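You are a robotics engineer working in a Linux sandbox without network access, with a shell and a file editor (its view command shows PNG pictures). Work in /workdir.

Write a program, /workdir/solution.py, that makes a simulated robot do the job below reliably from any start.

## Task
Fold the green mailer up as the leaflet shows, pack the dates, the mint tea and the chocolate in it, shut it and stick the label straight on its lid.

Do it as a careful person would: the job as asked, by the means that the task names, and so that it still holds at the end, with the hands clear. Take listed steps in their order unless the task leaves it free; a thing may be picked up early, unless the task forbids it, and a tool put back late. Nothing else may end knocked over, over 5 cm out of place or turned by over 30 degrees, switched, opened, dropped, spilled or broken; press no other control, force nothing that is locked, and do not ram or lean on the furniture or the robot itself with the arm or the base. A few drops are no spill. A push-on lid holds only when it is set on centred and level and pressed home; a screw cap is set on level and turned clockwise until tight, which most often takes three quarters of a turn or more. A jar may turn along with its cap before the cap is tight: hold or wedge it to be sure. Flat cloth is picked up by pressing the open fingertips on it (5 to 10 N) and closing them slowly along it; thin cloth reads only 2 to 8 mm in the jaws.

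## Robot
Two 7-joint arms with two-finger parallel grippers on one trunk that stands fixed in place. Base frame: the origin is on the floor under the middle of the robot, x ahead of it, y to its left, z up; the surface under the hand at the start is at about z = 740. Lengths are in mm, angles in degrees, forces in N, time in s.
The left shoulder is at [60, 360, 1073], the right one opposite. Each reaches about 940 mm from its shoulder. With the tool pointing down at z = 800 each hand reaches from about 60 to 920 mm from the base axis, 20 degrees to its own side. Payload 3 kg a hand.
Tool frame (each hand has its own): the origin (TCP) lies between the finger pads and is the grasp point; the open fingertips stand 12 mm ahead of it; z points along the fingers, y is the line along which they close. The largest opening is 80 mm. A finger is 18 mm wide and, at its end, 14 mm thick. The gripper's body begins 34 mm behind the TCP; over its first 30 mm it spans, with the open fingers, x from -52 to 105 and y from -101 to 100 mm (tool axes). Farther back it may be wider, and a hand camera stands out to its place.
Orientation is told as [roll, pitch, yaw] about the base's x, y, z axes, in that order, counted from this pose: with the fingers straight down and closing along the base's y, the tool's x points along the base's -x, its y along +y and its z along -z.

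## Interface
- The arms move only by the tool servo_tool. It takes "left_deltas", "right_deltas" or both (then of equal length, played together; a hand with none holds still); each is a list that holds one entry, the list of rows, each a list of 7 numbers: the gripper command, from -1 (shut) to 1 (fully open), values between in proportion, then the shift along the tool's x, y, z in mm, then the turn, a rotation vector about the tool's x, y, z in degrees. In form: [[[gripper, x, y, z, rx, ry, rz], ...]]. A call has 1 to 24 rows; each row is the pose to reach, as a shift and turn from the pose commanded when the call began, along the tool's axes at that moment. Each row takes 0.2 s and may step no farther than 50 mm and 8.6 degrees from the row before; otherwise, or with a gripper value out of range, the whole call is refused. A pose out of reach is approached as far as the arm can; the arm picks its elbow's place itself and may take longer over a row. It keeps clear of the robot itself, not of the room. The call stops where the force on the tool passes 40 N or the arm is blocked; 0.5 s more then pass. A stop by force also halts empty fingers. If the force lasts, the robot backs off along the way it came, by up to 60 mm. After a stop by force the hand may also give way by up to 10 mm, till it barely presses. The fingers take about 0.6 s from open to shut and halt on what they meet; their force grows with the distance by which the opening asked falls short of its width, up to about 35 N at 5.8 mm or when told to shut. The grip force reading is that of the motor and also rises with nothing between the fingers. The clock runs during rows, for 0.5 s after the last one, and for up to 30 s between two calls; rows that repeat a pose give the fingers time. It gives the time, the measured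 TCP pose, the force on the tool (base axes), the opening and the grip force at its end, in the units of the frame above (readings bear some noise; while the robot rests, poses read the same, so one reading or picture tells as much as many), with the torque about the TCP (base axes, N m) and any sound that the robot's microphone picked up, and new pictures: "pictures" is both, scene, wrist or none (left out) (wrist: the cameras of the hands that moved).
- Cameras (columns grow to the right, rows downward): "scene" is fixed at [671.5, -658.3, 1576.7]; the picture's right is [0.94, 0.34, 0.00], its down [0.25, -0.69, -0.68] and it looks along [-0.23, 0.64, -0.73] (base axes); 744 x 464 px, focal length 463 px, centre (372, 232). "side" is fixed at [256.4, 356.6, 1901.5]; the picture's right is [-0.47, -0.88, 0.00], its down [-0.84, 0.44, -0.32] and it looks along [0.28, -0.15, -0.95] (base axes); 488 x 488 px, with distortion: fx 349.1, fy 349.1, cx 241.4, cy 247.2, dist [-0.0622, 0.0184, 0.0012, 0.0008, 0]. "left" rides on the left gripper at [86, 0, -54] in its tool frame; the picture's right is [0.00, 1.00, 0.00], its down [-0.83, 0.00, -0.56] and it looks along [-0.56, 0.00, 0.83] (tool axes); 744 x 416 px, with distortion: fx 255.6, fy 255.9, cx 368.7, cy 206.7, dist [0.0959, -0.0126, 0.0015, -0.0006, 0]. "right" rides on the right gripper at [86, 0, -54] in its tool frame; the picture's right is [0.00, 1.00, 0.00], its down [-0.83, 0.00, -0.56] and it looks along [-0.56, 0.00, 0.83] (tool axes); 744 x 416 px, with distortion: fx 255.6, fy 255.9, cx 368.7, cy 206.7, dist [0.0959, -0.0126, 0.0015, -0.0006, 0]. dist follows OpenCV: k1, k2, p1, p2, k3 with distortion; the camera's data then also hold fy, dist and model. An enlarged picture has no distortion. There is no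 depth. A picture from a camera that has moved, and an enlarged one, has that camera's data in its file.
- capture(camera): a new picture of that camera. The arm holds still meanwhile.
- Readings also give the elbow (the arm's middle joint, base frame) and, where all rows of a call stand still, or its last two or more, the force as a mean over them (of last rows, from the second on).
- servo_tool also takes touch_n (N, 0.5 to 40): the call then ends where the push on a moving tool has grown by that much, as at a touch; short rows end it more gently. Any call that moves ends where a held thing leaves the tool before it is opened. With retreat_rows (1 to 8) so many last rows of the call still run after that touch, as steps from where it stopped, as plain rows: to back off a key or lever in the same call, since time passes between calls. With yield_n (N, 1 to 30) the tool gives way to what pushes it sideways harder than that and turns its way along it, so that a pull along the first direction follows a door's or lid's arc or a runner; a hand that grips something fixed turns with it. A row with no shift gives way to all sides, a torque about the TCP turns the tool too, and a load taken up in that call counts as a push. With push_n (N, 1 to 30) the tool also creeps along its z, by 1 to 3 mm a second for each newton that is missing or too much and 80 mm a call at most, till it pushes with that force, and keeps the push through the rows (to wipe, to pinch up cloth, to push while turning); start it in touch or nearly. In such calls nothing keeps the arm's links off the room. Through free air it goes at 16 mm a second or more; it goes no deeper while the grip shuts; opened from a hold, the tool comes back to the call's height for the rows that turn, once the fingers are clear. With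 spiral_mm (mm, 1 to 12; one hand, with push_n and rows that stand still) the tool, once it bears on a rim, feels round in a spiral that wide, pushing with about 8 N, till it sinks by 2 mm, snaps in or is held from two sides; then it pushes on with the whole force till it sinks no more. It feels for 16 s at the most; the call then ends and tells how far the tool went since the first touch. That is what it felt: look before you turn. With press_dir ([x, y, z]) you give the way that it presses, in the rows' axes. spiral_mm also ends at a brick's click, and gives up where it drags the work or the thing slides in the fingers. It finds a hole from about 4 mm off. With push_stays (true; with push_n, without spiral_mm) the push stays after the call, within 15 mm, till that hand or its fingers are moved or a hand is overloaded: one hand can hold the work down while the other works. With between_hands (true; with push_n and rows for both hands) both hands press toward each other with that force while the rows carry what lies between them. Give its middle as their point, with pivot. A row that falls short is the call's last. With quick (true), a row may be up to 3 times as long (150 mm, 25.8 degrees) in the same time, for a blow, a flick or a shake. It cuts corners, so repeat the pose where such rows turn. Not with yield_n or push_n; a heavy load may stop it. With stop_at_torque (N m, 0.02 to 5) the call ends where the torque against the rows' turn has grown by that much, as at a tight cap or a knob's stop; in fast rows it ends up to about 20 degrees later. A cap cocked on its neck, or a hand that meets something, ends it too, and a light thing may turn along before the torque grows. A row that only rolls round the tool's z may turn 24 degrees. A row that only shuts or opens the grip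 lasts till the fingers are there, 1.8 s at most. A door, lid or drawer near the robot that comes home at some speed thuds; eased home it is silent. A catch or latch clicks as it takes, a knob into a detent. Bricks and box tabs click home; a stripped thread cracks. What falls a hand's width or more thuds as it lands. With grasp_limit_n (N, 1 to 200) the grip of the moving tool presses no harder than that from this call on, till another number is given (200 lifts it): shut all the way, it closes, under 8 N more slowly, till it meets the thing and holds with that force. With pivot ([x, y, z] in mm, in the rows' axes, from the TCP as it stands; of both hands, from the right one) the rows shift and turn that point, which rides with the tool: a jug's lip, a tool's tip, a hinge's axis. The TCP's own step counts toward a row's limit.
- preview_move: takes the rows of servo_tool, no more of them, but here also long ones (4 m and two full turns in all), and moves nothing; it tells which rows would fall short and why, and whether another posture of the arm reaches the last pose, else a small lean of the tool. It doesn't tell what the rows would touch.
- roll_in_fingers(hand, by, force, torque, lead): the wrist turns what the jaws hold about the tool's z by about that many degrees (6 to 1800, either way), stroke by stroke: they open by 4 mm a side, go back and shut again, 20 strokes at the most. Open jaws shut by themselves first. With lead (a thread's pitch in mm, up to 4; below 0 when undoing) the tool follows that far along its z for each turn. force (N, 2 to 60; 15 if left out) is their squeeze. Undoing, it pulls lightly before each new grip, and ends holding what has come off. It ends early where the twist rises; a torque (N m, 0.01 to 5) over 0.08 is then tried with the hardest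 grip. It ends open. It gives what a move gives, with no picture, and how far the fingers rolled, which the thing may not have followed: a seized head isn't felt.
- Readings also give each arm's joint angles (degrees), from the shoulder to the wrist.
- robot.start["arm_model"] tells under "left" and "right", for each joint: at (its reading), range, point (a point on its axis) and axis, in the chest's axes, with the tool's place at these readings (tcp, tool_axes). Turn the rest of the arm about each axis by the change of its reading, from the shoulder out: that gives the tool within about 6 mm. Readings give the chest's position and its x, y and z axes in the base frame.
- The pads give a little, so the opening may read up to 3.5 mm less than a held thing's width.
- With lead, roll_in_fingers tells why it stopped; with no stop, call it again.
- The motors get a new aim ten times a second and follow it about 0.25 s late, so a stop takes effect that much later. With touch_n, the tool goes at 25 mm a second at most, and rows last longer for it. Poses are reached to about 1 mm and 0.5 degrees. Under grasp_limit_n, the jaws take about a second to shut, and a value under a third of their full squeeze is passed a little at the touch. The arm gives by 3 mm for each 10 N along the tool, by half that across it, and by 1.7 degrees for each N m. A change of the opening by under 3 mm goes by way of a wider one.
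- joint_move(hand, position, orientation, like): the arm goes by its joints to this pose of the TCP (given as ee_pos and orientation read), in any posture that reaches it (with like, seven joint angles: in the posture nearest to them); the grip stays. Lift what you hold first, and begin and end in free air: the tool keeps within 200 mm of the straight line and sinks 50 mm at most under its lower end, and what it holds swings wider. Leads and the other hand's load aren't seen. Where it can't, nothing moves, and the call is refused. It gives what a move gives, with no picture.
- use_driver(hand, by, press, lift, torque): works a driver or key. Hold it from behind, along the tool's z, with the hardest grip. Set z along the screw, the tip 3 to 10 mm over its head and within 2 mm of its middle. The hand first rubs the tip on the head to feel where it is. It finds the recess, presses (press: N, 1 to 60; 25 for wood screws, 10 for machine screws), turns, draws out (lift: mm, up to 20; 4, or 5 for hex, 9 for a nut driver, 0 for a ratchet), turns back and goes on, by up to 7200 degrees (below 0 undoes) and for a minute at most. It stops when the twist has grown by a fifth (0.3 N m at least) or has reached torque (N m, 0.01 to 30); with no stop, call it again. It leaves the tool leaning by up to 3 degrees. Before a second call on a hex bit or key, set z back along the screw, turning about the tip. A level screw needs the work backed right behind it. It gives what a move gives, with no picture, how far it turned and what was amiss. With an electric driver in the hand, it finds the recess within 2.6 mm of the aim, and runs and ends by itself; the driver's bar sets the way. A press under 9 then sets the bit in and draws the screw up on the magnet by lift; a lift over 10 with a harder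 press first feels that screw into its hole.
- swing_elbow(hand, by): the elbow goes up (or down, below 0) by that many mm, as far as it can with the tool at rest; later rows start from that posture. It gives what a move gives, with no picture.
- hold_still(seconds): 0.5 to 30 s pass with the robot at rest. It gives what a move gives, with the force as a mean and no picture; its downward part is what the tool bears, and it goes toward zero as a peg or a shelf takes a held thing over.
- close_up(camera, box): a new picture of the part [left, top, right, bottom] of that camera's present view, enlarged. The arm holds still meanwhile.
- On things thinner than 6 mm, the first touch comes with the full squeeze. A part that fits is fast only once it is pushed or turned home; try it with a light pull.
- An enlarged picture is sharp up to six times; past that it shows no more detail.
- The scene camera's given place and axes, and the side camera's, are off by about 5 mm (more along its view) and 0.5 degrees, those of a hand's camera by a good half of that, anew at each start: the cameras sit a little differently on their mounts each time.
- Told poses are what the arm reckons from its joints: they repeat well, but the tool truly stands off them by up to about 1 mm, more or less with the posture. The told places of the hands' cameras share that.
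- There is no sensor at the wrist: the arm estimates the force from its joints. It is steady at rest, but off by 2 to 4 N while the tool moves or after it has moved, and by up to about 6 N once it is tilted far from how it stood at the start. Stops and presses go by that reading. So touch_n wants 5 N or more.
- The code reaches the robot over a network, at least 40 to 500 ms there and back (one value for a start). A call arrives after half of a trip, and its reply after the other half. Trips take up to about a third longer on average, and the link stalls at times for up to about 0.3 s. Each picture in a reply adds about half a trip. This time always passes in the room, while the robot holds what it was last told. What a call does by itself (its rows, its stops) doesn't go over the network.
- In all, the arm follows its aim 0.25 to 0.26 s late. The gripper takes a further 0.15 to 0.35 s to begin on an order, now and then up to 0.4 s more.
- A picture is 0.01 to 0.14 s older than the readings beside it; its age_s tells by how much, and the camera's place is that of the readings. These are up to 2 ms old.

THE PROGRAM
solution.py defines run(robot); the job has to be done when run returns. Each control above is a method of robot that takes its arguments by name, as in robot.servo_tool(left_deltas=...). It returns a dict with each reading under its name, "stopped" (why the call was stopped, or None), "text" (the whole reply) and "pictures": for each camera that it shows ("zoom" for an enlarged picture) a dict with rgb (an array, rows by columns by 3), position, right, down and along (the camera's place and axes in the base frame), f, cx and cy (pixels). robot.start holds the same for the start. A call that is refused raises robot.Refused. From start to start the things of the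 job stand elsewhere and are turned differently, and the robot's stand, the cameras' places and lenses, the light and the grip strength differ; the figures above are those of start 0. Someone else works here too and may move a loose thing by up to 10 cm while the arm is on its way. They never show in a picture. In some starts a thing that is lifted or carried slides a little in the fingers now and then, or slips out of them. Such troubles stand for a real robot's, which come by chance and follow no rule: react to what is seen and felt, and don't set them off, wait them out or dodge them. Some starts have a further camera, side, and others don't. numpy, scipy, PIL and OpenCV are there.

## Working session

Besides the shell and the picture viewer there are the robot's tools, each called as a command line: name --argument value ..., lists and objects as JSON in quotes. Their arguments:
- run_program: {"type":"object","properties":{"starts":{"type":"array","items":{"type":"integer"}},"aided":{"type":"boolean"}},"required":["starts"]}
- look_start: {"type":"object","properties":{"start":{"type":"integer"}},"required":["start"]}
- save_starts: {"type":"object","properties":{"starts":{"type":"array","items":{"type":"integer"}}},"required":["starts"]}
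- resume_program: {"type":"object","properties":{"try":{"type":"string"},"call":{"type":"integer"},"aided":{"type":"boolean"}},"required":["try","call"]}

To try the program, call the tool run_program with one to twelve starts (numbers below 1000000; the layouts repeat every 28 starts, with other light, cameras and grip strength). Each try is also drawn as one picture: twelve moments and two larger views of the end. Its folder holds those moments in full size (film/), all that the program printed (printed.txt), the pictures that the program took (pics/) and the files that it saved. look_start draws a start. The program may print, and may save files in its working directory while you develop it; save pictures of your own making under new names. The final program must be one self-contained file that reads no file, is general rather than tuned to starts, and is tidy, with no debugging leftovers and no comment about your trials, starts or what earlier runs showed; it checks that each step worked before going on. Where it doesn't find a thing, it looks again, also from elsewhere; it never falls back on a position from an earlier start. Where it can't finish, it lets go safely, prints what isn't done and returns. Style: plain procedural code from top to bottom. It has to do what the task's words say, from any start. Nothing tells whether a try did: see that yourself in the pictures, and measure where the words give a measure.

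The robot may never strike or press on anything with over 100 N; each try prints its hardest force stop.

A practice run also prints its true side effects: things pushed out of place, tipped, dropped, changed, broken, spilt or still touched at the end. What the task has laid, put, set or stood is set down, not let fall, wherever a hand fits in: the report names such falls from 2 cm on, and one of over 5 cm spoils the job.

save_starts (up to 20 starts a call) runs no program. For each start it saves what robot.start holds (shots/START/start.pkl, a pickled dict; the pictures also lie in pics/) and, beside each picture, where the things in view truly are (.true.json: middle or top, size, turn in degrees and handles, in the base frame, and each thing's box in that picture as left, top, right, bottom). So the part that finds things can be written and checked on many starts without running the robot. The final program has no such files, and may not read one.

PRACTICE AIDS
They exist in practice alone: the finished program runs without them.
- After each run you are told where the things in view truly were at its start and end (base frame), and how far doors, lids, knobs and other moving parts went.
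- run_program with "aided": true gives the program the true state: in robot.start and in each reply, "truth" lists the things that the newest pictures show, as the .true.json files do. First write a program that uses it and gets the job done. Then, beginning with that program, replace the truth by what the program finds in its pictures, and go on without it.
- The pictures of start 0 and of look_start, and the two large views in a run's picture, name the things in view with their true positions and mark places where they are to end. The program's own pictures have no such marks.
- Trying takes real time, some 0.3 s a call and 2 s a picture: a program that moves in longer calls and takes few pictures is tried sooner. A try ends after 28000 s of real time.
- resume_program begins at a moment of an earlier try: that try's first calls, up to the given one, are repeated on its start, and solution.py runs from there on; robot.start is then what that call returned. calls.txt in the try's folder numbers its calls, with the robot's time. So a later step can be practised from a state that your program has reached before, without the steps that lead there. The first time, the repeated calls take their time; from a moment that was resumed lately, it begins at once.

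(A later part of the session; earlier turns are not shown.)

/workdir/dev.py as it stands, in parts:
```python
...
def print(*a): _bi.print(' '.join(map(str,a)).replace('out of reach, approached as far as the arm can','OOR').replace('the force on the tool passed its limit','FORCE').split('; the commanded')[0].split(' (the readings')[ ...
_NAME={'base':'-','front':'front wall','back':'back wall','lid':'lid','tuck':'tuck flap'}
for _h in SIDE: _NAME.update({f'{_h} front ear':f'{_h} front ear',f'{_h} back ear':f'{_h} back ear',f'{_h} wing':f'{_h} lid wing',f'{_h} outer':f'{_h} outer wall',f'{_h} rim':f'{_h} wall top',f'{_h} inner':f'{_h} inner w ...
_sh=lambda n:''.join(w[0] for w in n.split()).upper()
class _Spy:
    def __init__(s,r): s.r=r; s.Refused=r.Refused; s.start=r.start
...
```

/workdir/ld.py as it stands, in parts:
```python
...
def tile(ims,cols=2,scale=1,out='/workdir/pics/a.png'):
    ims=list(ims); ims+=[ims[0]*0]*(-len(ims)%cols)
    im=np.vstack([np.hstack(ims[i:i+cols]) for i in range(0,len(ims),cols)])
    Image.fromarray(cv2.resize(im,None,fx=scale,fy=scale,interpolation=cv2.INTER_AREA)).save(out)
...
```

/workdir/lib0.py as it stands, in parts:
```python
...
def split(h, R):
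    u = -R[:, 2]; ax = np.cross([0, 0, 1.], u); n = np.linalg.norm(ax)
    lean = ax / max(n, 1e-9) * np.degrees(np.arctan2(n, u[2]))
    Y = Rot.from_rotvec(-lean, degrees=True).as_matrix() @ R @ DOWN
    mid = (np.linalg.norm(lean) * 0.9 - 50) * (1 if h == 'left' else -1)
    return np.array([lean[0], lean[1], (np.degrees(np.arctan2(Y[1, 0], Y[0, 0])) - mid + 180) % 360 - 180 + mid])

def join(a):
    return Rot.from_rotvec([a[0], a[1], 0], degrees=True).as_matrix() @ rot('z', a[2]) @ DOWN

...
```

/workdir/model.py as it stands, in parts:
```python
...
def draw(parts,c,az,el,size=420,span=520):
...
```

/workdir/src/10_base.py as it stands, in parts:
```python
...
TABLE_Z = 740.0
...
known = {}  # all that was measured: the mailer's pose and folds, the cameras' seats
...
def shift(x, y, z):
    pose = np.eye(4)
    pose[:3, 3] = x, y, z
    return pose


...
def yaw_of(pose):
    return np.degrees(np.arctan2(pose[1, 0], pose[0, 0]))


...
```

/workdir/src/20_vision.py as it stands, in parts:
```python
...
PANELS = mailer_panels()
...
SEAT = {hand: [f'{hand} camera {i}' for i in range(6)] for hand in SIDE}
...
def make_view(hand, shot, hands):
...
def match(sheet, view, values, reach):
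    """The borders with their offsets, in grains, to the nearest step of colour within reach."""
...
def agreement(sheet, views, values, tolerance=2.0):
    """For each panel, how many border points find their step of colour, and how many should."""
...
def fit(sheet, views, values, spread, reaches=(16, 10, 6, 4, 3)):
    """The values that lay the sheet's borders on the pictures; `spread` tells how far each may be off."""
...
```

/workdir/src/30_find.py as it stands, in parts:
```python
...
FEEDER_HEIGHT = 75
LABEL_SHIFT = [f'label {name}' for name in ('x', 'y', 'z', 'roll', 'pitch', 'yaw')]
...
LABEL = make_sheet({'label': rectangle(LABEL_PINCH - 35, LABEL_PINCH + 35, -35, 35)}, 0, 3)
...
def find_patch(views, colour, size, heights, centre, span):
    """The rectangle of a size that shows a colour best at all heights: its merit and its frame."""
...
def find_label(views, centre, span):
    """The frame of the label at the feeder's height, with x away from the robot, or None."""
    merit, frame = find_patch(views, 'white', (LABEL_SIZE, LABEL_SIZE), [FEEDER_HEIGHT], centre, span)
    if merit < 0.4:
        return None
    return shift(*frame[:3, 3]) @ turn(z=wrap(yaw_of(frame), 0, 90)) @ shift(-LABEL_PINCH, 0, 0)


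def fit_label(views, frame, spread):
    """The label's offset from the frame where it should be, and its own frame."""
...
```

View /workdir/x/inbox.png

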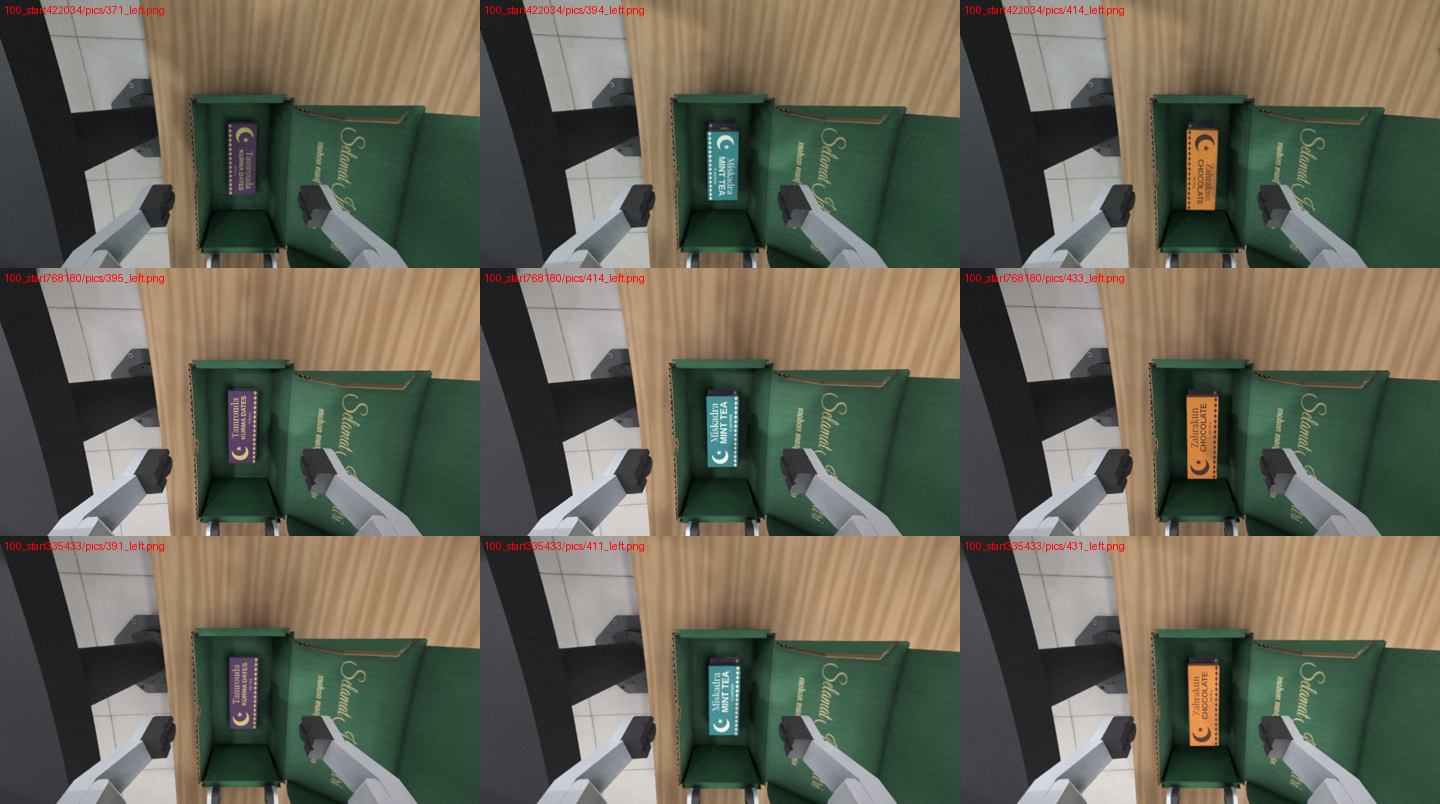

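View /workdir/x/ends100.png

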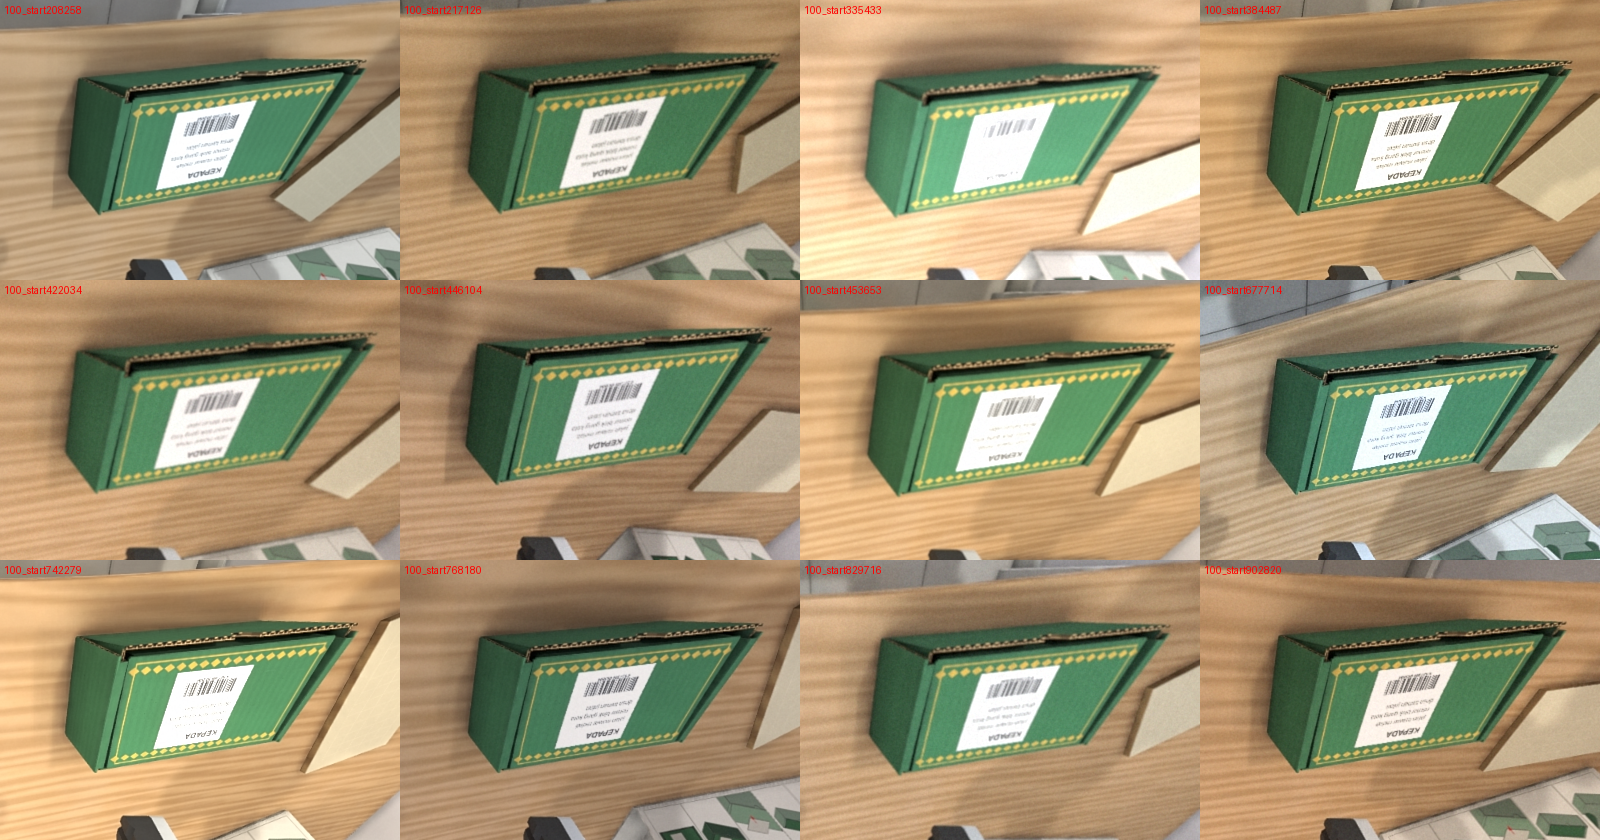

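View /workdir/x/lab.png

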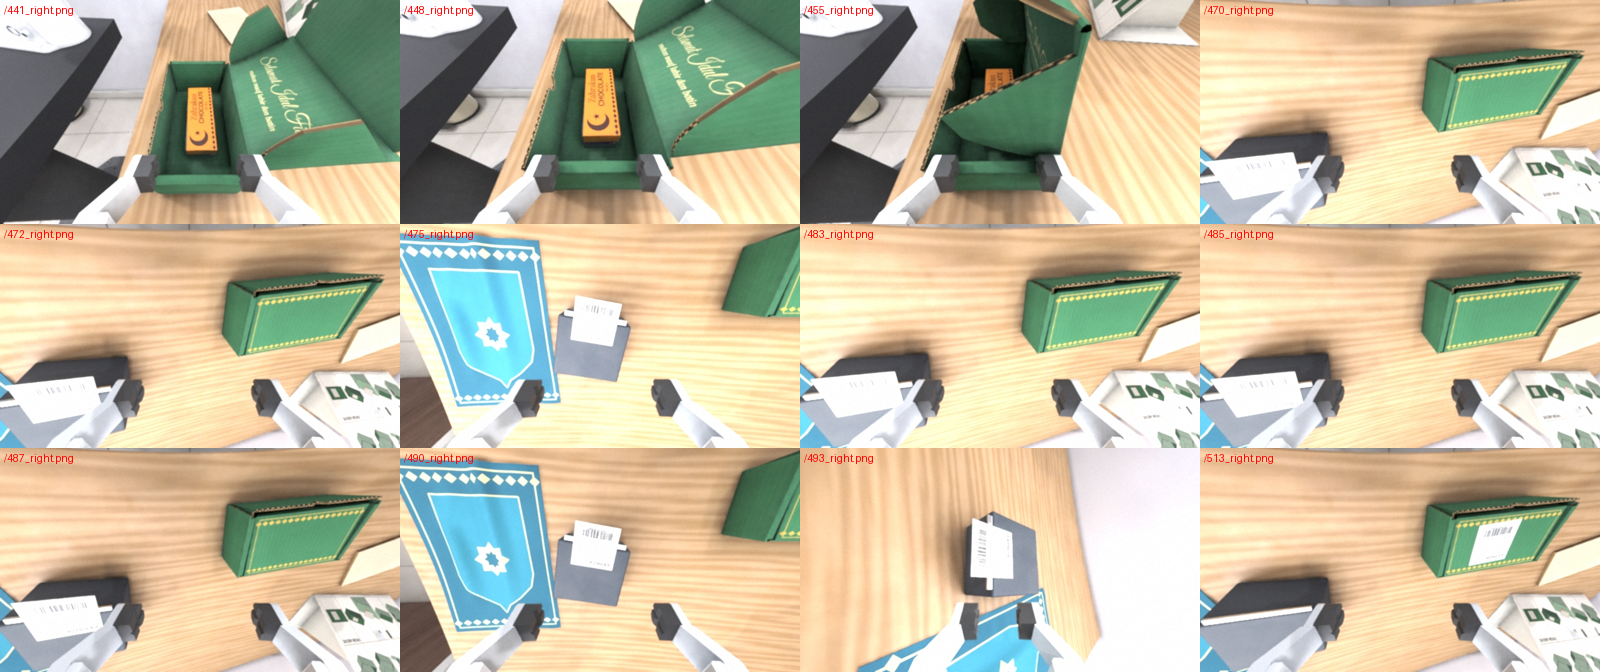

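```bash
cd /workdir; sed -n 1,175p src/20_vision.py | grep -n "" | sed -n 60,175p | cut -d: -f2-; sed -n 175,260p src/20_vision.py; cat ld.py | head -40
```

```text
PANELS = mailer_panels()
FOLDS = {name: (-45 if 'ear' in name else -9, 111) for name in PANELS if name != 'base'} | {'lid': (-81, 96)}
BOX = make_sheet({name: panel[3] for name, panel in PANELS.items()}, HALF_CARD, 6)
BOX.poses, BOX.colour = panel_poses, 'green'
FRINGE = 0.25  # pixels of a border that the colour masks lose
GRAIN = 0.7    # borders are matched in steps of a pixel, but of no fewer millimetres than this
SEAT = {hand: [f'{hand} camera {i}' for i in range(6)] for hand in SIDE}


# ---------------------------------------------------------------- pictures

def picture(hand):
    """A picture from a hand's camera, with its colours sorted and the hands that may hide things."""
    shot = rig.robot.capture(camera=hand)['pictures'][hand]
    return make_view(hand, shot, {h: (measured(h), opening(h)) for h in SIDE})


def make_view(hand, shot, hands):
    pose = shift(*shot['position'])
    pose[:3, :3] = np.transpose([shot['right'], shot['down'], shot['along']])
    rgb = cv2.GaussianBlur(np.asarray(shot['rgb'], np.float32), (0, 0), 0.6) + 6
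    red, blue = np.log(rgb[..., 0] / rgb[..., 1]), np.log(rgb[..., 2] / rgb[..., 1])
    light = rgb.min(axis=2) / np.percentile(rgb.min(axis=2), 99.8)
    wood = (red > 0.08) & (red - blue > 0.3)
    colours = {
        'green': ramp(-red, 0.02, 0.32) * ramp(-blue, 0, 0.08),
        'white': ramp(light, 0.4, 0.9) * ramp(abs(red - blue), 0.4, 0.15),
        'wood': wood,
        'dates': ramp(red + blue, 0.08, 0.22) * ramp(red, 0.03, 0.1) * ramp(blue, -0.2, -0.1),
        'mint tea': ramp(-red, 0.06, 0.2) * ramp(blue, -0.18, -0.1) * ramp(blue, 0.18, 0.1),
        'chocolate': ramp(red - np.median(np.r_[red[wood], 0.2]), 0.06, 0.13) * ramp(red - blue, 0.4, 0.55)}
    return SimpleNamespace(hand=hand, shot=shot, pose=pose, hands=hands,
                           colours={name: np.float32(mask) for name, mask in colours.items()})


def camera(view, values=known):
    seat = [values[name] for name in SEAT[view.hand]]
    return view.pose @ shift(*seat[:3]) @ turn(*seat[3:])


def project(view, points, values=known):
    """Pixels of points; those outside of the lens's field get a place outside of the picture."""
    shot, local = view.shot, into(camera(view, values), points)
    x, y = np.moveaxis(np.clip(local[..., :2] / np.maximum(local[..., 2:], 1), -1.9, 1.9), -1, 0)
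    k1, k2, p1, p2, k3 = shot.get('dist', np.zeros(5))
    r = np.minimum(x * x + y * y, 4)
    radial = 1 + r * (k1 + r * (k2 + r * k3))
    u = x * radial + 2 * p1 * x * y + p2 * (r + 2 * x * x)
    v = y * radial + 2 * p2 * x * y + p1 * (r + 2 * y * y)
    return np.stack([shot['f'] * u + shot['cx'], shot.get('fy', shot['f']) * v + shot['cy']], axis=-1) - 0.5


def sample(view, colour, pixels):
    return cv2.remap(view.colours[colour], np.float32(pixels), None, cv2.INTER_LINEAR, borderMode=cv2.BORDER_REPLICATE)


def in_picture(view, pixels):
    return np.all((pixels > 4) & (pixels < np.array(view.shot['rgb'].shape[1::-1]) - 5), axis=-1)


def in_sight(view, points):
    """Which points lie within the picture and behind no part of a hand."""
    seen = in_picture(view, project(view, points))
    for hand, (pose, grip) in view.hands.items():
        parts = [((-23, -104, -130), (23, 104, -32)), ((-55, -20, -83), (-25, 20, -42))]
        for s in (1, -1):
            parts += [((-11, s * (grip / 2 - 2), -10), (11, s * (grip / 2 + 18), 15)),
                      ((-13, s * (grip / 2 + 4), -36), (13, s * (grip / 2 + 28), -10))]
        if hand != view.hand:
            parts += [((25, -17, -100), (108, 17, -47)), ((-55, -100, -290), (55, 100, -100))]
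        eye = into(pose, camera(view)[:3, 3])
        rays = into(pose, points) - eye + 1e-9
        for low, high in parts:
            a, b = (low - eye) / rays, (high - eye) / rays
            seen &= np.minimum(a, b).max(axis=-1).clip(0) > np.maximum(a, b).min(axis=-1).clip(None, 1)
    return seen


# ---------------------------------------------------------------- fitting a sheet to pictures

def placed(poses, owner, points):
    return np.einsum('nij,nj->ni', poses[owner, :3, :3], points) + poses[owner, :3, 3]


def crossings(sheet, poses, eye, points):
    """By how far the line of sight to each point misses each panel, and how far ahead of the point."""
    miss, ahead = [], []
    for pose, (normals, offsets) in zip(poses, sheet.planes.values()):
        start = into(pose, eye)
        rays = into(pose, points) - start
        share = (sheet.half - start[2]) / (rays[:, 2] + 1e-9)
        outside = ((start[:2] + share[:, None] * rays[:, :2]) @ normals.T - offsets).max(axis=1)
        miss.append(np.where(share > 0, outside, np.inf))
        ahead.append((1 - share) * np.linalg.norm(rays, axis=1))
    return np.array(miss), np.array(ahead)


def borders(sheet, view, values):
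    """The border points at which the picture should change from the sheet's colour to another."""
    poses, eye = sheet.poses(values), camera(view, values)[:3, 3]
    axes = poses[sheet.owner, :3, :3]
    to_eye = eye - placed(poses, sheet.owner, sheet.points)
    pixel = np.linalg.norm(to_eye, axis=1) / view.shot['f']
    to_eye = np.einsum('nji,nj->ni', axes, unit_rows(to_eye))
    face, edge = to_eye[:, 2], (to_eye * sheet.normals).sum(axis=1)
    points = sheet.points + sheet.half * (
        np.outer(np.sign(face) * np.where(sheet.crease, -edge, 1), [0, 0, 1])
        + (sheet.crease * abs(face))[:, None] * sheet.normals)
    reach = (2.5 * pixel / np.maximum(abs(face), 0.15))[:, None] * sheet.normals
    spots, beside = placed(poses, sheet.owner, points), placed(poses, sheet.owner, points + reach)
    enclosed = np.array([name in rig.latched and 'outer' not in name for name in sheet.planes])
    seen = in_sight(view, spots) & (abs(face) > 0.08) & ~enclosed[sheet.owner]
    other = np.arange(len(poses))[:, None] != sheet.owner
    miss, ahead = crossings(sheet, poses, eye, spots)
    miss, ahead = crossings(sheet, poses, eye, spots)
    seen &= ~np.any(other & ((miss < 4) & (ahead > 5) | (miss < 0) & (ahead > 0)), axis=0)
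    clear = ~np.any(other & (crossings(sheet, poses, eye, beside)[0] < 0), axis=0)
    seen &= clear | (~sheet.crease & (2 * sheet.half * edge > 1.8 * pixel))
    along = np.cross([0, 0, 1], sheet.normals[seen])
    pixels = project(view, spots[seen], values)
    tangent = project(view, placed(poses, sheet.owner[seen], points[seen] + along), values) - pixels
    outward = unit_rows(tangent[:, ::-1] * [1, -1])
    outward *= np.sign(((project(view, beside[seen], values) - pixels) * outward).sum(axis=1))[:, None]
    return SimpleNamespace(owner=sheet.owner[seen], points=points[seen], pixels=pixels, outward=outward,
                           grain=np.maximum(1, GRAIN / pixel[seen]))


def match(sheet, view, values, reach):
    """The borders with their offsets, in grains, to the nearest step of colour within reach."""
    found = borders(sheet, view, values)
    found.offset = found.strength = np.zeros(len(found.owner))
    if len(found.owner):
        steps = np.arange(-reach - 3, reach + 3.1, 0.25)
        across = np.outer(found.grain, steps)[..., None] * found.outward[:, None]
        lines = sample(view, sheet.colour, found.pixels[:, None] + across)
        drop = ndimage.correlate1d(lines, np.r_[np.ones(10), 0, -np.ones(10)] / 10, axis=1)
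        peaks = (drop > 0.35) & (drop == ndimage.maximum_filter1d(drop, 13, axis=1)) & (abs(steps) <= reach)
        merit = peaks * drop * np.exp(-(steps / reach) ** 2)
        found.offset, found.strength = steps[merit.argmax(axis=1)] + FRINGE, 1.0 * peaks.any(axis=1)
    return found


def agreement(sheet, views, values, tolerance=2.0):
    """For each panel, how many border points find their step of colour, and how many should."""
    hits, counts = np.zeros((2, len(sheet.planes)))
    for view in views:
        found = match(sheet, view, values, tolerance)
        hits += np.bincount(found.owner, found.strength, len(hits))
        counts += np.bincount(found.owner, None, len(hits))
    return hits, counts


def fit(sheet, views, values, spread, reaches=(16, 10, 6, 4, 3)):
    """The values that lay the sheet's borders on the pictures; `spread` tells how far each may be off."""
    names, sigma = list(spread), np.array(list(spread.values()), float)
    first = np.array([values[name] for name in names])
    for reach in reaches:
        found = [match(sheet, view, values, reach) for view in views]
        slopes = []
        for name in names:
            nudged = {**values, name: values[name] + 0.1}
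            poses = sheet.poses(nudged)
            slopes.append(np.concatenate([
                ((project(view, placed(poses, f.owner, f.points), nudged) - f.pixels) * f.outward).sum(axis=1)
                / f.grain for view, f in zip(views, found)]) / 0.1)
        slopes = np.transpose(slopes)
        offset, strength = np.concatenate([[f.offset, f.strength] for f in found], axis=1)
        now, change = np.array([values[name] for name in names]), np.zeros(len(names))
        for scale in reach * np.array([1, 0.6, 0.4, 0.3, 0.25]):
            weighted = slopes.T * (0.2 * strength / (1 + ((offset - slopes @ change) / scale) ** 2) ** 2)
            change = np.linalg.solve(weighted @ slopes + np.diag(sigma ** -2),
                                     weighted @ offset - (now - first) / sigma ** 2)
        values = {**values, **dict(zip(names, now + change))}
    return values

import pickle,glob,time,sys,json
for f in sorted(glob.glob('/workdir/src/*.py')): exec(compile(open(f).read(),f,'exec'))
from PIL import Image
def records(run):
    f=open(glob.glob(f'/workdir/runs/{run}')[0]+'/views.pkl','rb'); o=[]
    while True:
        try: o.append(pickle.load(f))
        except Exception: return o
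def mkview(d):
    v=make_view(d['hand'],{**d['shot'],'rgb':cv2.imdecode(d['shot']['rgb'],1)},d['hands']); v.truth=d['truth']; v.known=d['known']; v.n=d['n']; return v
def views(run,ids=None): return [mkview(d) for k,i,d in records(run) if k=='view' and (ids is None or i in ids)]
def draw(view,values=None,sheet=BOX,k=1,colour=None):
    im=view.shot['rgb'] if colour is None else np.uint8(np.dstack([view.colours[colour]*255]*3))
    im=cv2.resize(im,None,fx=k,fy=k,interpolation=cv2.INTER_CUBIC)
    if values:
        f=match(sheet,view,values,2)
        for p,s in zip(f.pixels,f.strength): cv2.circle(im,tuple(((p+.5)*k*16).astype(int)-8),20,(255,255,0) if s else (255,0,0),-1,cv2.LINE_AA,4)
    return im
def tile(ims,cols=2,scale=1,out='/workdir/pics/a.png'):
    ims=list(ims); ims+=[ims[0]*0]*(-len(ims)%cols)
    im=np.vstack([np.hstack(ims[i:i+cols]) for i in range(0,len(ims),cols)])
    Image.fromarray(cv2.resize(im,None,fx=scale,fy=scale,interpolation=cv2.INTER_AREA)).save(out)
NAME={'front':'front wall','back':'back wall','lid':'lid','tuck':'tuck flap'}
for _h in SIDE: NAME.update({f'{_h} front ear':f'{_h} front ear',f'{_h} back ear':f'{_h} back ear',f'{_h} wing':f'{_h} lid wing',f'{_h} outer':f'{_h} outer wall',f'{_h} rim':f'{_h} wall top',f'{_h} inner':f'{_h} inner wall'})
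def true_values(values,T):
    v=dict(values); m=T.get('green mailer')
    if m: v.update(x=m['centre'][0],y=m['centre'][1],yaw=wrap(m['yaw']+90))
    v.update({n:T['green mailer '+k]['now'] for n,k in NAME.items() if 'green mailer '+k in T}); return v
def crop(view,values,size=(620,400),colour=None):
    """overlay, cropped round the mailer"""
    p=project(view,placed(panel_poses(values),BOX.owner,BOX.points),values); p=p[in_picture(view,p)]; lo,hi=p.min(0)-12,p.max(0)+12
    k=min(size/(hi-lo)); c=(lo+hi)/2; M=np.array([[k,0,size[0]/2-k*c[0]],[0,k,size[1]/2-k*c[1]]])
    im=cv2.warpAffine(view.shot['rgb'] if colour is None else np.uint8(np.dstack([view.colours[colour]*255]*3)),M,size,flags=cv2.INTER_CUBIC); f=match(BOX,view,values,3)
    for q,s in zip(f.pixels@M[:,:2]+M[:,2],f.strength): cv2.circle(im,tuple((q*16).astype(int)),24,(255,255,0) if s else (255,0,0),-1,cv2.LINE_AA,4)
    return im
```

```bash
cd /workdir && cat runs/100_start335433/pics/475_right.json | head -c 600; echo; sed -n 84,115p src/30_find.py; cat > x/t_over.py <<'E'
exec(open('/workdir/ld.py').read())
import os
known.update(dict.fromkeys([*PANELS, *SEAT['left'], *SEAT['right']], 0.0), x=520.0, y=0.0, z=TABLE_Z, yaw=0.0)
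CAM=shift(86,0,-54); CAM[:3,:3]=np.transpose([[0,1,0],[-0.829,0,-0.559],[-0.559,0,0.829]])
def load(f,gain=1,grip=80):
    j=json.load(open(f[:-4]+'.json'))
    rgb=np.asarray(Image.open(f).convert('RGB')).astype(float)
    j['rgb']=np.uint8(np.clip(rgb*gain,0,rgb.max(axis=(0,1))))
    pose=shift(*j['position']); pose[:3,:3]=np.transpose([j['right'],j['down'],j['along']])
    h=f[:-4].split('_')[-1]
    return make_view(h,j,{h:(pose@np.linalg.inv(CAM),grip)})
def label_pics(d):
    fs=sorted(glob.glob(d+'/pics/*_right.png'))
    fs=[f for f in fs[-12:] if not os.path.exists(d+'/pics/%03d_left.png'%(int(os.path.basename(f)[:3])-1))]
    return fs
def trial(f,g,gain):
    v=load(f,gain); c=v.hands['right'][0][:2,3]-(40,0)
    merit,_=find_patch([v],'white',(70,70),[FEEDER_HEIGHT],c,130)
    fr=find_label([v],c,130)
    if fr is None: return f'none {merit:.2f}',None
    try:
        fr=fit_label([v],fr,(10,10,1,.01,.01,10))[1]
        h,n=agreement(LABEL,[v],{**known,'label':fr,**dict.fromkeys(LABEL_SHIFT,0.)},3)
        vs=[v,load(g,gain,28)]
        fr=fit_label(vs,fr,(5,5,1,.01,.01,3))[1]
        h2,n2=agreement(LABEL,vs,{**known,'label':fr,**dict.fromkeys(LABEL_SHIFT,0.)},3)
    except Setback: return f'FAIL {merit:.2f}',None
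    return f'{merit:.2f} {h[0]/n[0]:.2f} {h2[0]/n2[0]:.2f}',fr
if __name__=='__main__':
  for d in sorted(glob.glob('/workdir/runs/099*')+glob.glob('/workdir/runs/100*')):
    fs=label_pics(d)
    for f in fs[:-1]:
        out=[];ref=None
        for gain in (1,1.15,1.3):
            t,fr=trial(f,fs[-1],gain)
            if ref is None: ref=fr
            out.append(t+('' if fr is None else ' d%.1f/%.1f'%(np.linalg.norm(fr[:2,3]-ref[:2,3]),yaw_of(fr)-yaw_of(ref))))
        print(d[-6:],f[-13:-10],int(np.median(np.asarray(Image.open(f))[:100,300:500,2])),' | '.join(out))
E
python3 x/t_over.py
```

```text
{"position": [467.8, -323.2, 1031.1], "right": [-0.0004, 1.0, -0.0052], "down": [0.9448, 0.0021, 0.3279], "along": [0.3279, -0.0047, -0.9447], "f": 255.6, "cx": 368.7, "cy": 206.7, "fy": 255.9, "dist": [0.0959, -0.0126, 0.0015, -0.0006, 0], "model": "radial", "age_s": 0.042}
    known.update(best.values)


def find_patch(views, colour, size, heights, centre, span):
    """The rectangle of a size that shows a colour best at all heights: its merit and its frame."""
    cell = span / 100
    steps = np.arange(-100, 101) * cell
    votes, chances = 0, 1e-3
    for view in views:
        layers = [grid(centre[0] + steps, centre[1] + steps, known['z'] + height) for height in heights]
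        seen = in_sight(view, layers[-1]) / np.linalg.norm(layers[-1] - view.pose[:3, 3], axis=-1) ** 4 * 1e12
        votes += seen * np.min([sample(view, colour, project(view, points)) for points in layers], axis=0)
        chances += seen
    mask = cv2.morphologyEx(votes / chances, cv2.MORPH_CLOSE, disc(5 / cell))
    near = steps[abs(steps) < size[0] * 0.7 + 12]
    trials = []
    for yaw in range(0, 180, 2):
        outside = (abs(into(turn(z=yaw), grid(near, near))[..., :2]) - np.divide(size, 2)).max(axis=-1)
        inside = np.clip(0.5 - outside / cell, 0, 1)
        around = (outside < 12) - inside
        merit = cv2.filter2D(mask, -1, inside / inside.sum() - around / around.sum(), borderType=cv2.BORDER_REPLICATE)
        trials.append((merit.max(), *steps[list(np.unravel_index(merit.argmax(), merit.shape))], yaw))
    merit, x, y, yaw = max(trials)
    return merit, shift(centre[0] + x, centre[1] + y, known['z'] + heights[0]) @ turn(z=yaw)


def find_good(views, name, centre, span, floor=BOARD_HEIGHT):
    """The frame under the middle of a good, with x along it, or None."""
    merit, frame = find_patch(views, name, GOODS[name], (floor, floor + GOODS_HEIGHT), centre, span)
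    return frame if merit > 0.4 else None


214879 461 143 0.79 0.54 0.64 d0.0/0.0 | FAIL 0.73 | FAIL 0.65
220849 451 127 0.85 0.96 0.89 d0.0/0.0 | 0.81 0.93 0.94 d0.8/0.2 | 0.74 0.93 0.93 d2.0/0.1
300501 460 99 0.86 0.96 0.71 d0.0/0.0 | 0.84 0.96 0.71 d0.2/-0.0 | 0.78 0.96 0.71 d0.4/0.1
384077 462 95 FAIL 0.88 | 0.84 0.95 0.50 d0.0/0.0 | FAIL 0.77
384077 465 94 0.84 0.93 0.50 d0.0/0.0 | FAIL 0.80 | FAIL 0.74
423157 480 116 0.82 0.93 0.95 d0.0/0.0 | 0.79 0.85 0.91 d0.2/-0.1 | FAIL 0.72
478522 474 111 0.90 0.96 0.96 d0.0/0.0 | 0.88 0.96 0.95 d0.0/0.0 | 0.83 0.96 0.95 d0.2/-0.0
511872 498 128 0.82 0.93 0.93 d0.0/0.0 | 0.76 0.93 0.94 d0.4/-0.0 | 0.68 0.86 0.93 d0.8/-0.0
516862 520 124 0.89 0.96 0.71 d0.0/0.0 | 0.85 0.96 0.68 d0.1/-0.0 | 0.79 0.96 0.68 d0.3/-0.0
754692 480 81 0.85 0.95 0.67 d0.0/0.0 | 0.83 0.93 0.67 d0.2/-0.0 | 0.77 0.84 0.67 d0.4/-0.0
758923 457 126 0.86 0.96 0.95 d0.0/0.0 | 0.84 0.95 0.95 d0.3/0.2 | 0.79 0.93 0.92 d0.7/0.3
797300 621 130 0.86 0.96 0.95 d0.0/0.0 | 0.80 0.95 0.94 d0.2/-0.1 | 0.70 0.93 0.93 d0.3/-0.2
953835 490 118 0.89 0.96 0.82 d0.0/0.0 | 0.85 0.96 0.82 d0.1/0.0 | 0.79 0.96 0.82 d0.3/0.1
208258 507 122 0.89 0.97 0.96 d0.0/0.0 | 0.88 0.96 0.95 d0.3/0.1 | 0.83 0.96 0.95 d0.4/0.2
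217126 462 101 0.85 0.97 0.86 d0.0/0.0 | 0.83 0.80 0.84 d0.5/-0.1 | 0.77 0.51 0.65 d0.8/0.1
335433 475 171 FAIL 0.57 | FAIL 0.40 | FAIL 0.42
335433 490 150 0.69 0.93 0.85 d0.0/0.0 | FAIL 0.56 | FAIL 0.41
384487 495 109 0.88 0.98 0.96 d0.0/0.0 | 0.85 0.96 0.95 d0.1/-0.2 | 0.79 0.96 0.95 d0.1/-0.2
422034 458 126 FAIL 0.76 | FAIL 0.70 | FAIL 0.64
422034 461 130 FAIL 0.54 | FAIL 0.52 | FAIL 0.48
446104 477 89 0.88 0.96 0.95 d0.0/0.0 | 0.85 0.96 0.95 d0.2/-0.0 | 0.79 0.96 0.93 d0.4/-0.2
453653 475 128 0.78 0.93 0.94 d0.0/0.0 | 0.72 0.93 0.94 d0.2/-0.0 | 0.65 0.61 0.93 d0.4/-0.0
677714 474 153 0.84 0.96 0.96 d0.0/0.0 | 0.78 0.96 0.94 d0.2/-0.0 | 0.69 0.96 0.93 d0.5/-0.0
742279 471 130 0.84 0.96 0.95 d0.0/0.0 | 0.77 0.96 0.95 d0.2/0.0 | 0.70 0.96 0.94 d0.2/0.1
768180 427 66 none 0.29 | none 0.34 | FAIL 0.44
768180 478 116 0.89 0.96 0.76 d0.0/0.0 | 0.88 0.96 0.76 d0.1/-0.0 | 0.81 0.96 0.80 d0.2/-0.0
829716 517 127 FAIL 0.87 | FAIL 0.84 | 0.79 0.96 0.50 d0.0/0.0
902820 479 107 0.85 0.96 0.89 d0.0/0.0 | 0.84 0.96 0.82 d0.3/-0.0 | 0.78 0.96 0.82 d0.4/0.0
```

```bash
cd /workdir && cat > x/t_over2.py <<'E'
__name__='x'
exec(open('/workdir/x/t_over.py').read())
ims=[]
for f,g in (('100_start335433/pics/475',1),('100_start335433/pics/490',1),('099_start214879/pics/461',1),('100_start422034/pics/458',1),('100_start422034/pics/461',1),('100_start217126/pics/462',1.3)):
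    v=load(f'/workdir/runs/{f}_right.png',g)
    a=v.shot['rgb'][100:280,282:462]; m=np.uint8(np.dstack([v.colours['white']*255]*3))[100:280,282:462]
    ims.append(np.vstack([a,m]))
    print(f,a[20:28,80:100].mean((0,1)).round(),np.percentile(a[95:110,80:100],80,axis=(0,1)).round(),a[140:150,80:100].mean((0,1)).round(),np.percentile(v.shot['rgb'].min(2),(50,75,90,99.8)))
tile(ims,6,1.4)
E
python3 x/t_over2.py; ls runs/100_start422034/pics/*.png | tail -14 | sed 's/.*\///' | tr '\n' ' '; grep -n "white\|find_label" src/*.py; sed -n 158,185p src/30_find.py
```

```text
100_start335433/pics/475 [236. 193. 151.] [255. 255. 255.] [162. 170. 185.] [172. 203. 233. 255.]
100_start335433/pics/490 [212. 173. 135.] [255. 255. 255.] [142. 149. 163.] [151. 177. 205. 255.]
099_start214879/pics/461 [191. 153. 116.] [255. 255. 255.] [107. 110. 117.] [121. 139. 162. 255.]
100_start422034/pics/458 [176. 141. 107.] [255. 255. 255.] [150. 134. 121.] [119. 136. 158. 255.]
100_start422034/pics/461 [229. 183. 137.] [255. 255. 255.] [254. 254. 254.] [133. 200. 207. 255.]
100_start217126/pics/462 [188. 149. 109.] [253. 248. 242.] [112. 117. 120.] [123. 140. 158. 242.]
438_right.png 452_left.png 453_right.png 454_left.png 455_right.png 458_right.png 461_right.png 467_left.png 479_left.png 480_right.png 481_left.png 483_right.png 527_left.png 528_right.png src/20_vision.py:88:        'white': ramp(light, 0.4, 0.9) * ramp(abs(red - blue), 0.4, 0.15),
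src/30_find.py:19:LABEL.poses, LABEL.colour = label_poses, 'white'
src/30_find.py:116:def find_label(views, centre, span):
src/30_find.py:118:    merit, frame = find_patch(views, 'white', (LABEL_SIZE, LABEL_SIZE), [FEEDER_HEIGHT], centre, span)
src/30_find.py:161:    room.places['label'] = find_label(high, (550, -300), 400)
src/80_label.py:24:        found = find_label(views, frame[:2, 3], span)
        if hits.sum() < 0.6 * counts.sum():
            raise Setback('the flat mailer was not found')
    room.places = {name: find_good(high, name, (550, 200), 500) for name in GOODS}
    room.places['label'] = find_label(high, (550, -300), 400)
    for name, frame in room.places.items():
        if frame is None:
            raise Setback(f'the {name} was not found')
    map_room(high + near)
```

View /workdir/pics/a.png

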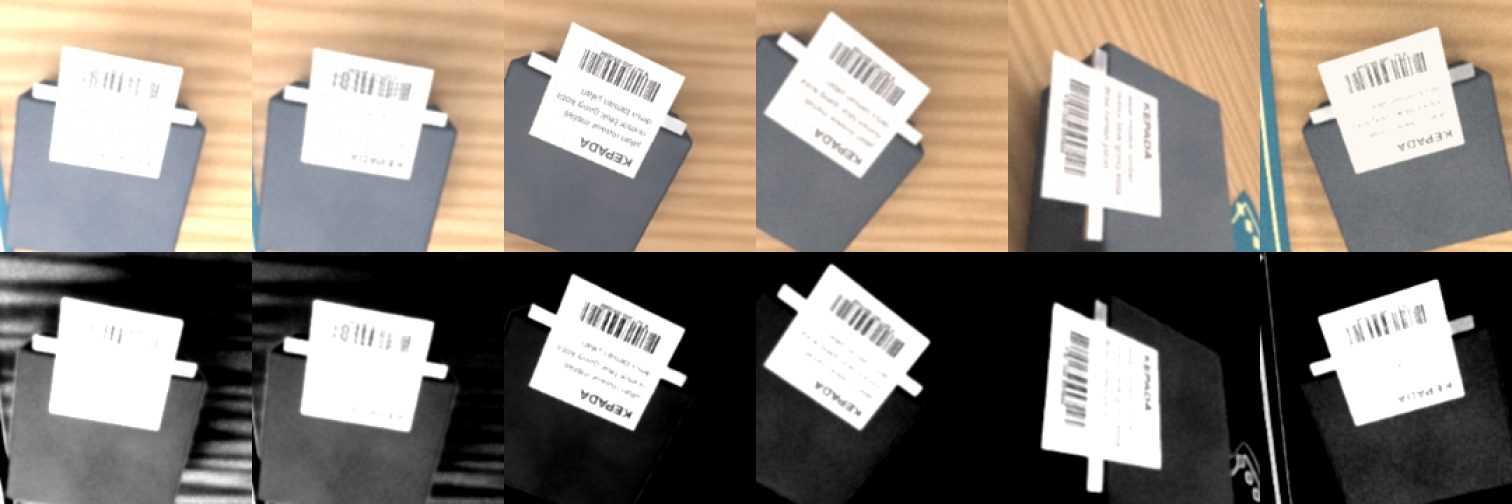

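```bash
cd /workdir && sed -n 1,22p src/30_find.py; cat > x/t_over3.py <<'E'
__name__='x'
exec(open('/workdir/x/t_over.py').read())
ims=[]
for f,g in (('100_start335433/pics/475',1),('100_start335433/pics/490',1),('099_start214879/pics/461',1),('100_start422034/pics/458',1),('100_start217126/pics/462',1.3),('100_start208258/pics/507',1)):
    v=load(f'/workdir/runs/{f}_right.png',g); c=v.hands['right'][0][:2,3]-(40,0)
    fr=find_label([v],c,130)
    o=[]
    for sz in (1,6):
        vals={**known,'label':fr,**dict.fromkeys(LABEL_SHIFT,0.)}
        vals=fit(LABEL,[v],vals,dict(zip(LABEL_SHIFT,(10,10,sz,.01,.01,10))),(24,16,10,6,4,3))
        h,n=agreement(LABEL,[v],vals,3); m=match(LABEL,v,vals,8)
        print(f,sz,np.round([vals[k] for k in LABEL_SHIFT],1),h,n,np.percentile(m.offset[m.strength>0],(10,50,90)).round(1))
        o.append(draw(v,vals,LABEL,2)[200:500,590:890])
    ims.append(np.vstack(o))
tile(ims,6,.8)
E
python3 x/t_over3.py
```

```text
# ---------------------------------------------------------------- finding things

GOODS = {'dates': (120, 45), 'mint tea': (110, 46), 'chocolate': (120, 42)}
GOODS_HEIGHT = 16
BOARD_HEIGHT = 9
LABEL_SIZE = 70
FEEDER_HEIGHT = 75
LABEL_SHIFT = [f'label {name}' for name in ('x', 'y', 'z', 'roll', 'pitch', 'yaw')]
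LABEL_PINCH = 24.4  # the label's frame lies this far from its middle, level with the fingertips


def label_poses(values):
    offset = [values[name] for name in LABEL_SHIFT]
    return np.array([values['label'] @ shift(*offset[:3]) @ turn(*offset[3:])])


LABEL = make_sheet({'label': rectangle(LABEL_PINCH - 35, LABEL_PINCH + 35, -35, 35)}, 0, 3)
LABEL.poses, LABEL.colour = label_poses, 'white'


def grid(xs, ys, z=0.0):
100_start335433/pics/475 1 [-0.9 -1.8  0.   0.   0.  -0.4] [43.] [92.] [0. 2. 4.]
100_start335433/pics/475 6 [-1.5 -0.5  9.8  0.  -0.  -0.1] [85.] [92.] [-0.2  0.   0.2]
100_start335433/pics/490 1 [-1.  -1.8  0.   0.  -0.  -0.3] [86.] [92.] [0.  1.6 3.2]
100_start335433/pics/490 6 [-1.6 -0.6  8.3  0.  -0.  -0.1] [87.] [92.] [0.  0.  0.2]
099_start214879/pics/461 1 [-1.6 -2.7  0.  -0.  -0.   1. ] [50.] [92.] [0.  1.8 3.8]
099_start214879/pics/461 6 [-2.1 -1.5  9.2  0.  -0.   1. ] [88.] [92.] [0.  0.  0.2]
100_start422034/pics/458 1 [-1.6 -0.6  0.  -0.  -0.  -1.2] [43.] [92.] [0.  1.9 3.8]
100_start422034/pics/458 6 [-2.   0.5  9.7  0.  -0.  -1.1] [88.] [92.] [0.  0.  0.2]
100_start217126/pics/462 1 [-0.4  0.6  0.   0.  -0.   0.8] [47.] [92.] [0.  1.8 3.9]
100_start217126/pics/462 6 [-0.9 -0.8  9.5 -0.  -0.   0.7] [88.] [92.] [0.  0.  0.2]
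100_start208258/pics/507 1 [ 0.  -0.9  0.4 -0.  -0.   0.9] [89.] [92.] [0.  0.2 0.2]
100_start208258/pics/507 6 [-0.1 -0.9  1.1 -0.  -0.   0.9] [89.] [92.] [0.  0.  0.2]
```

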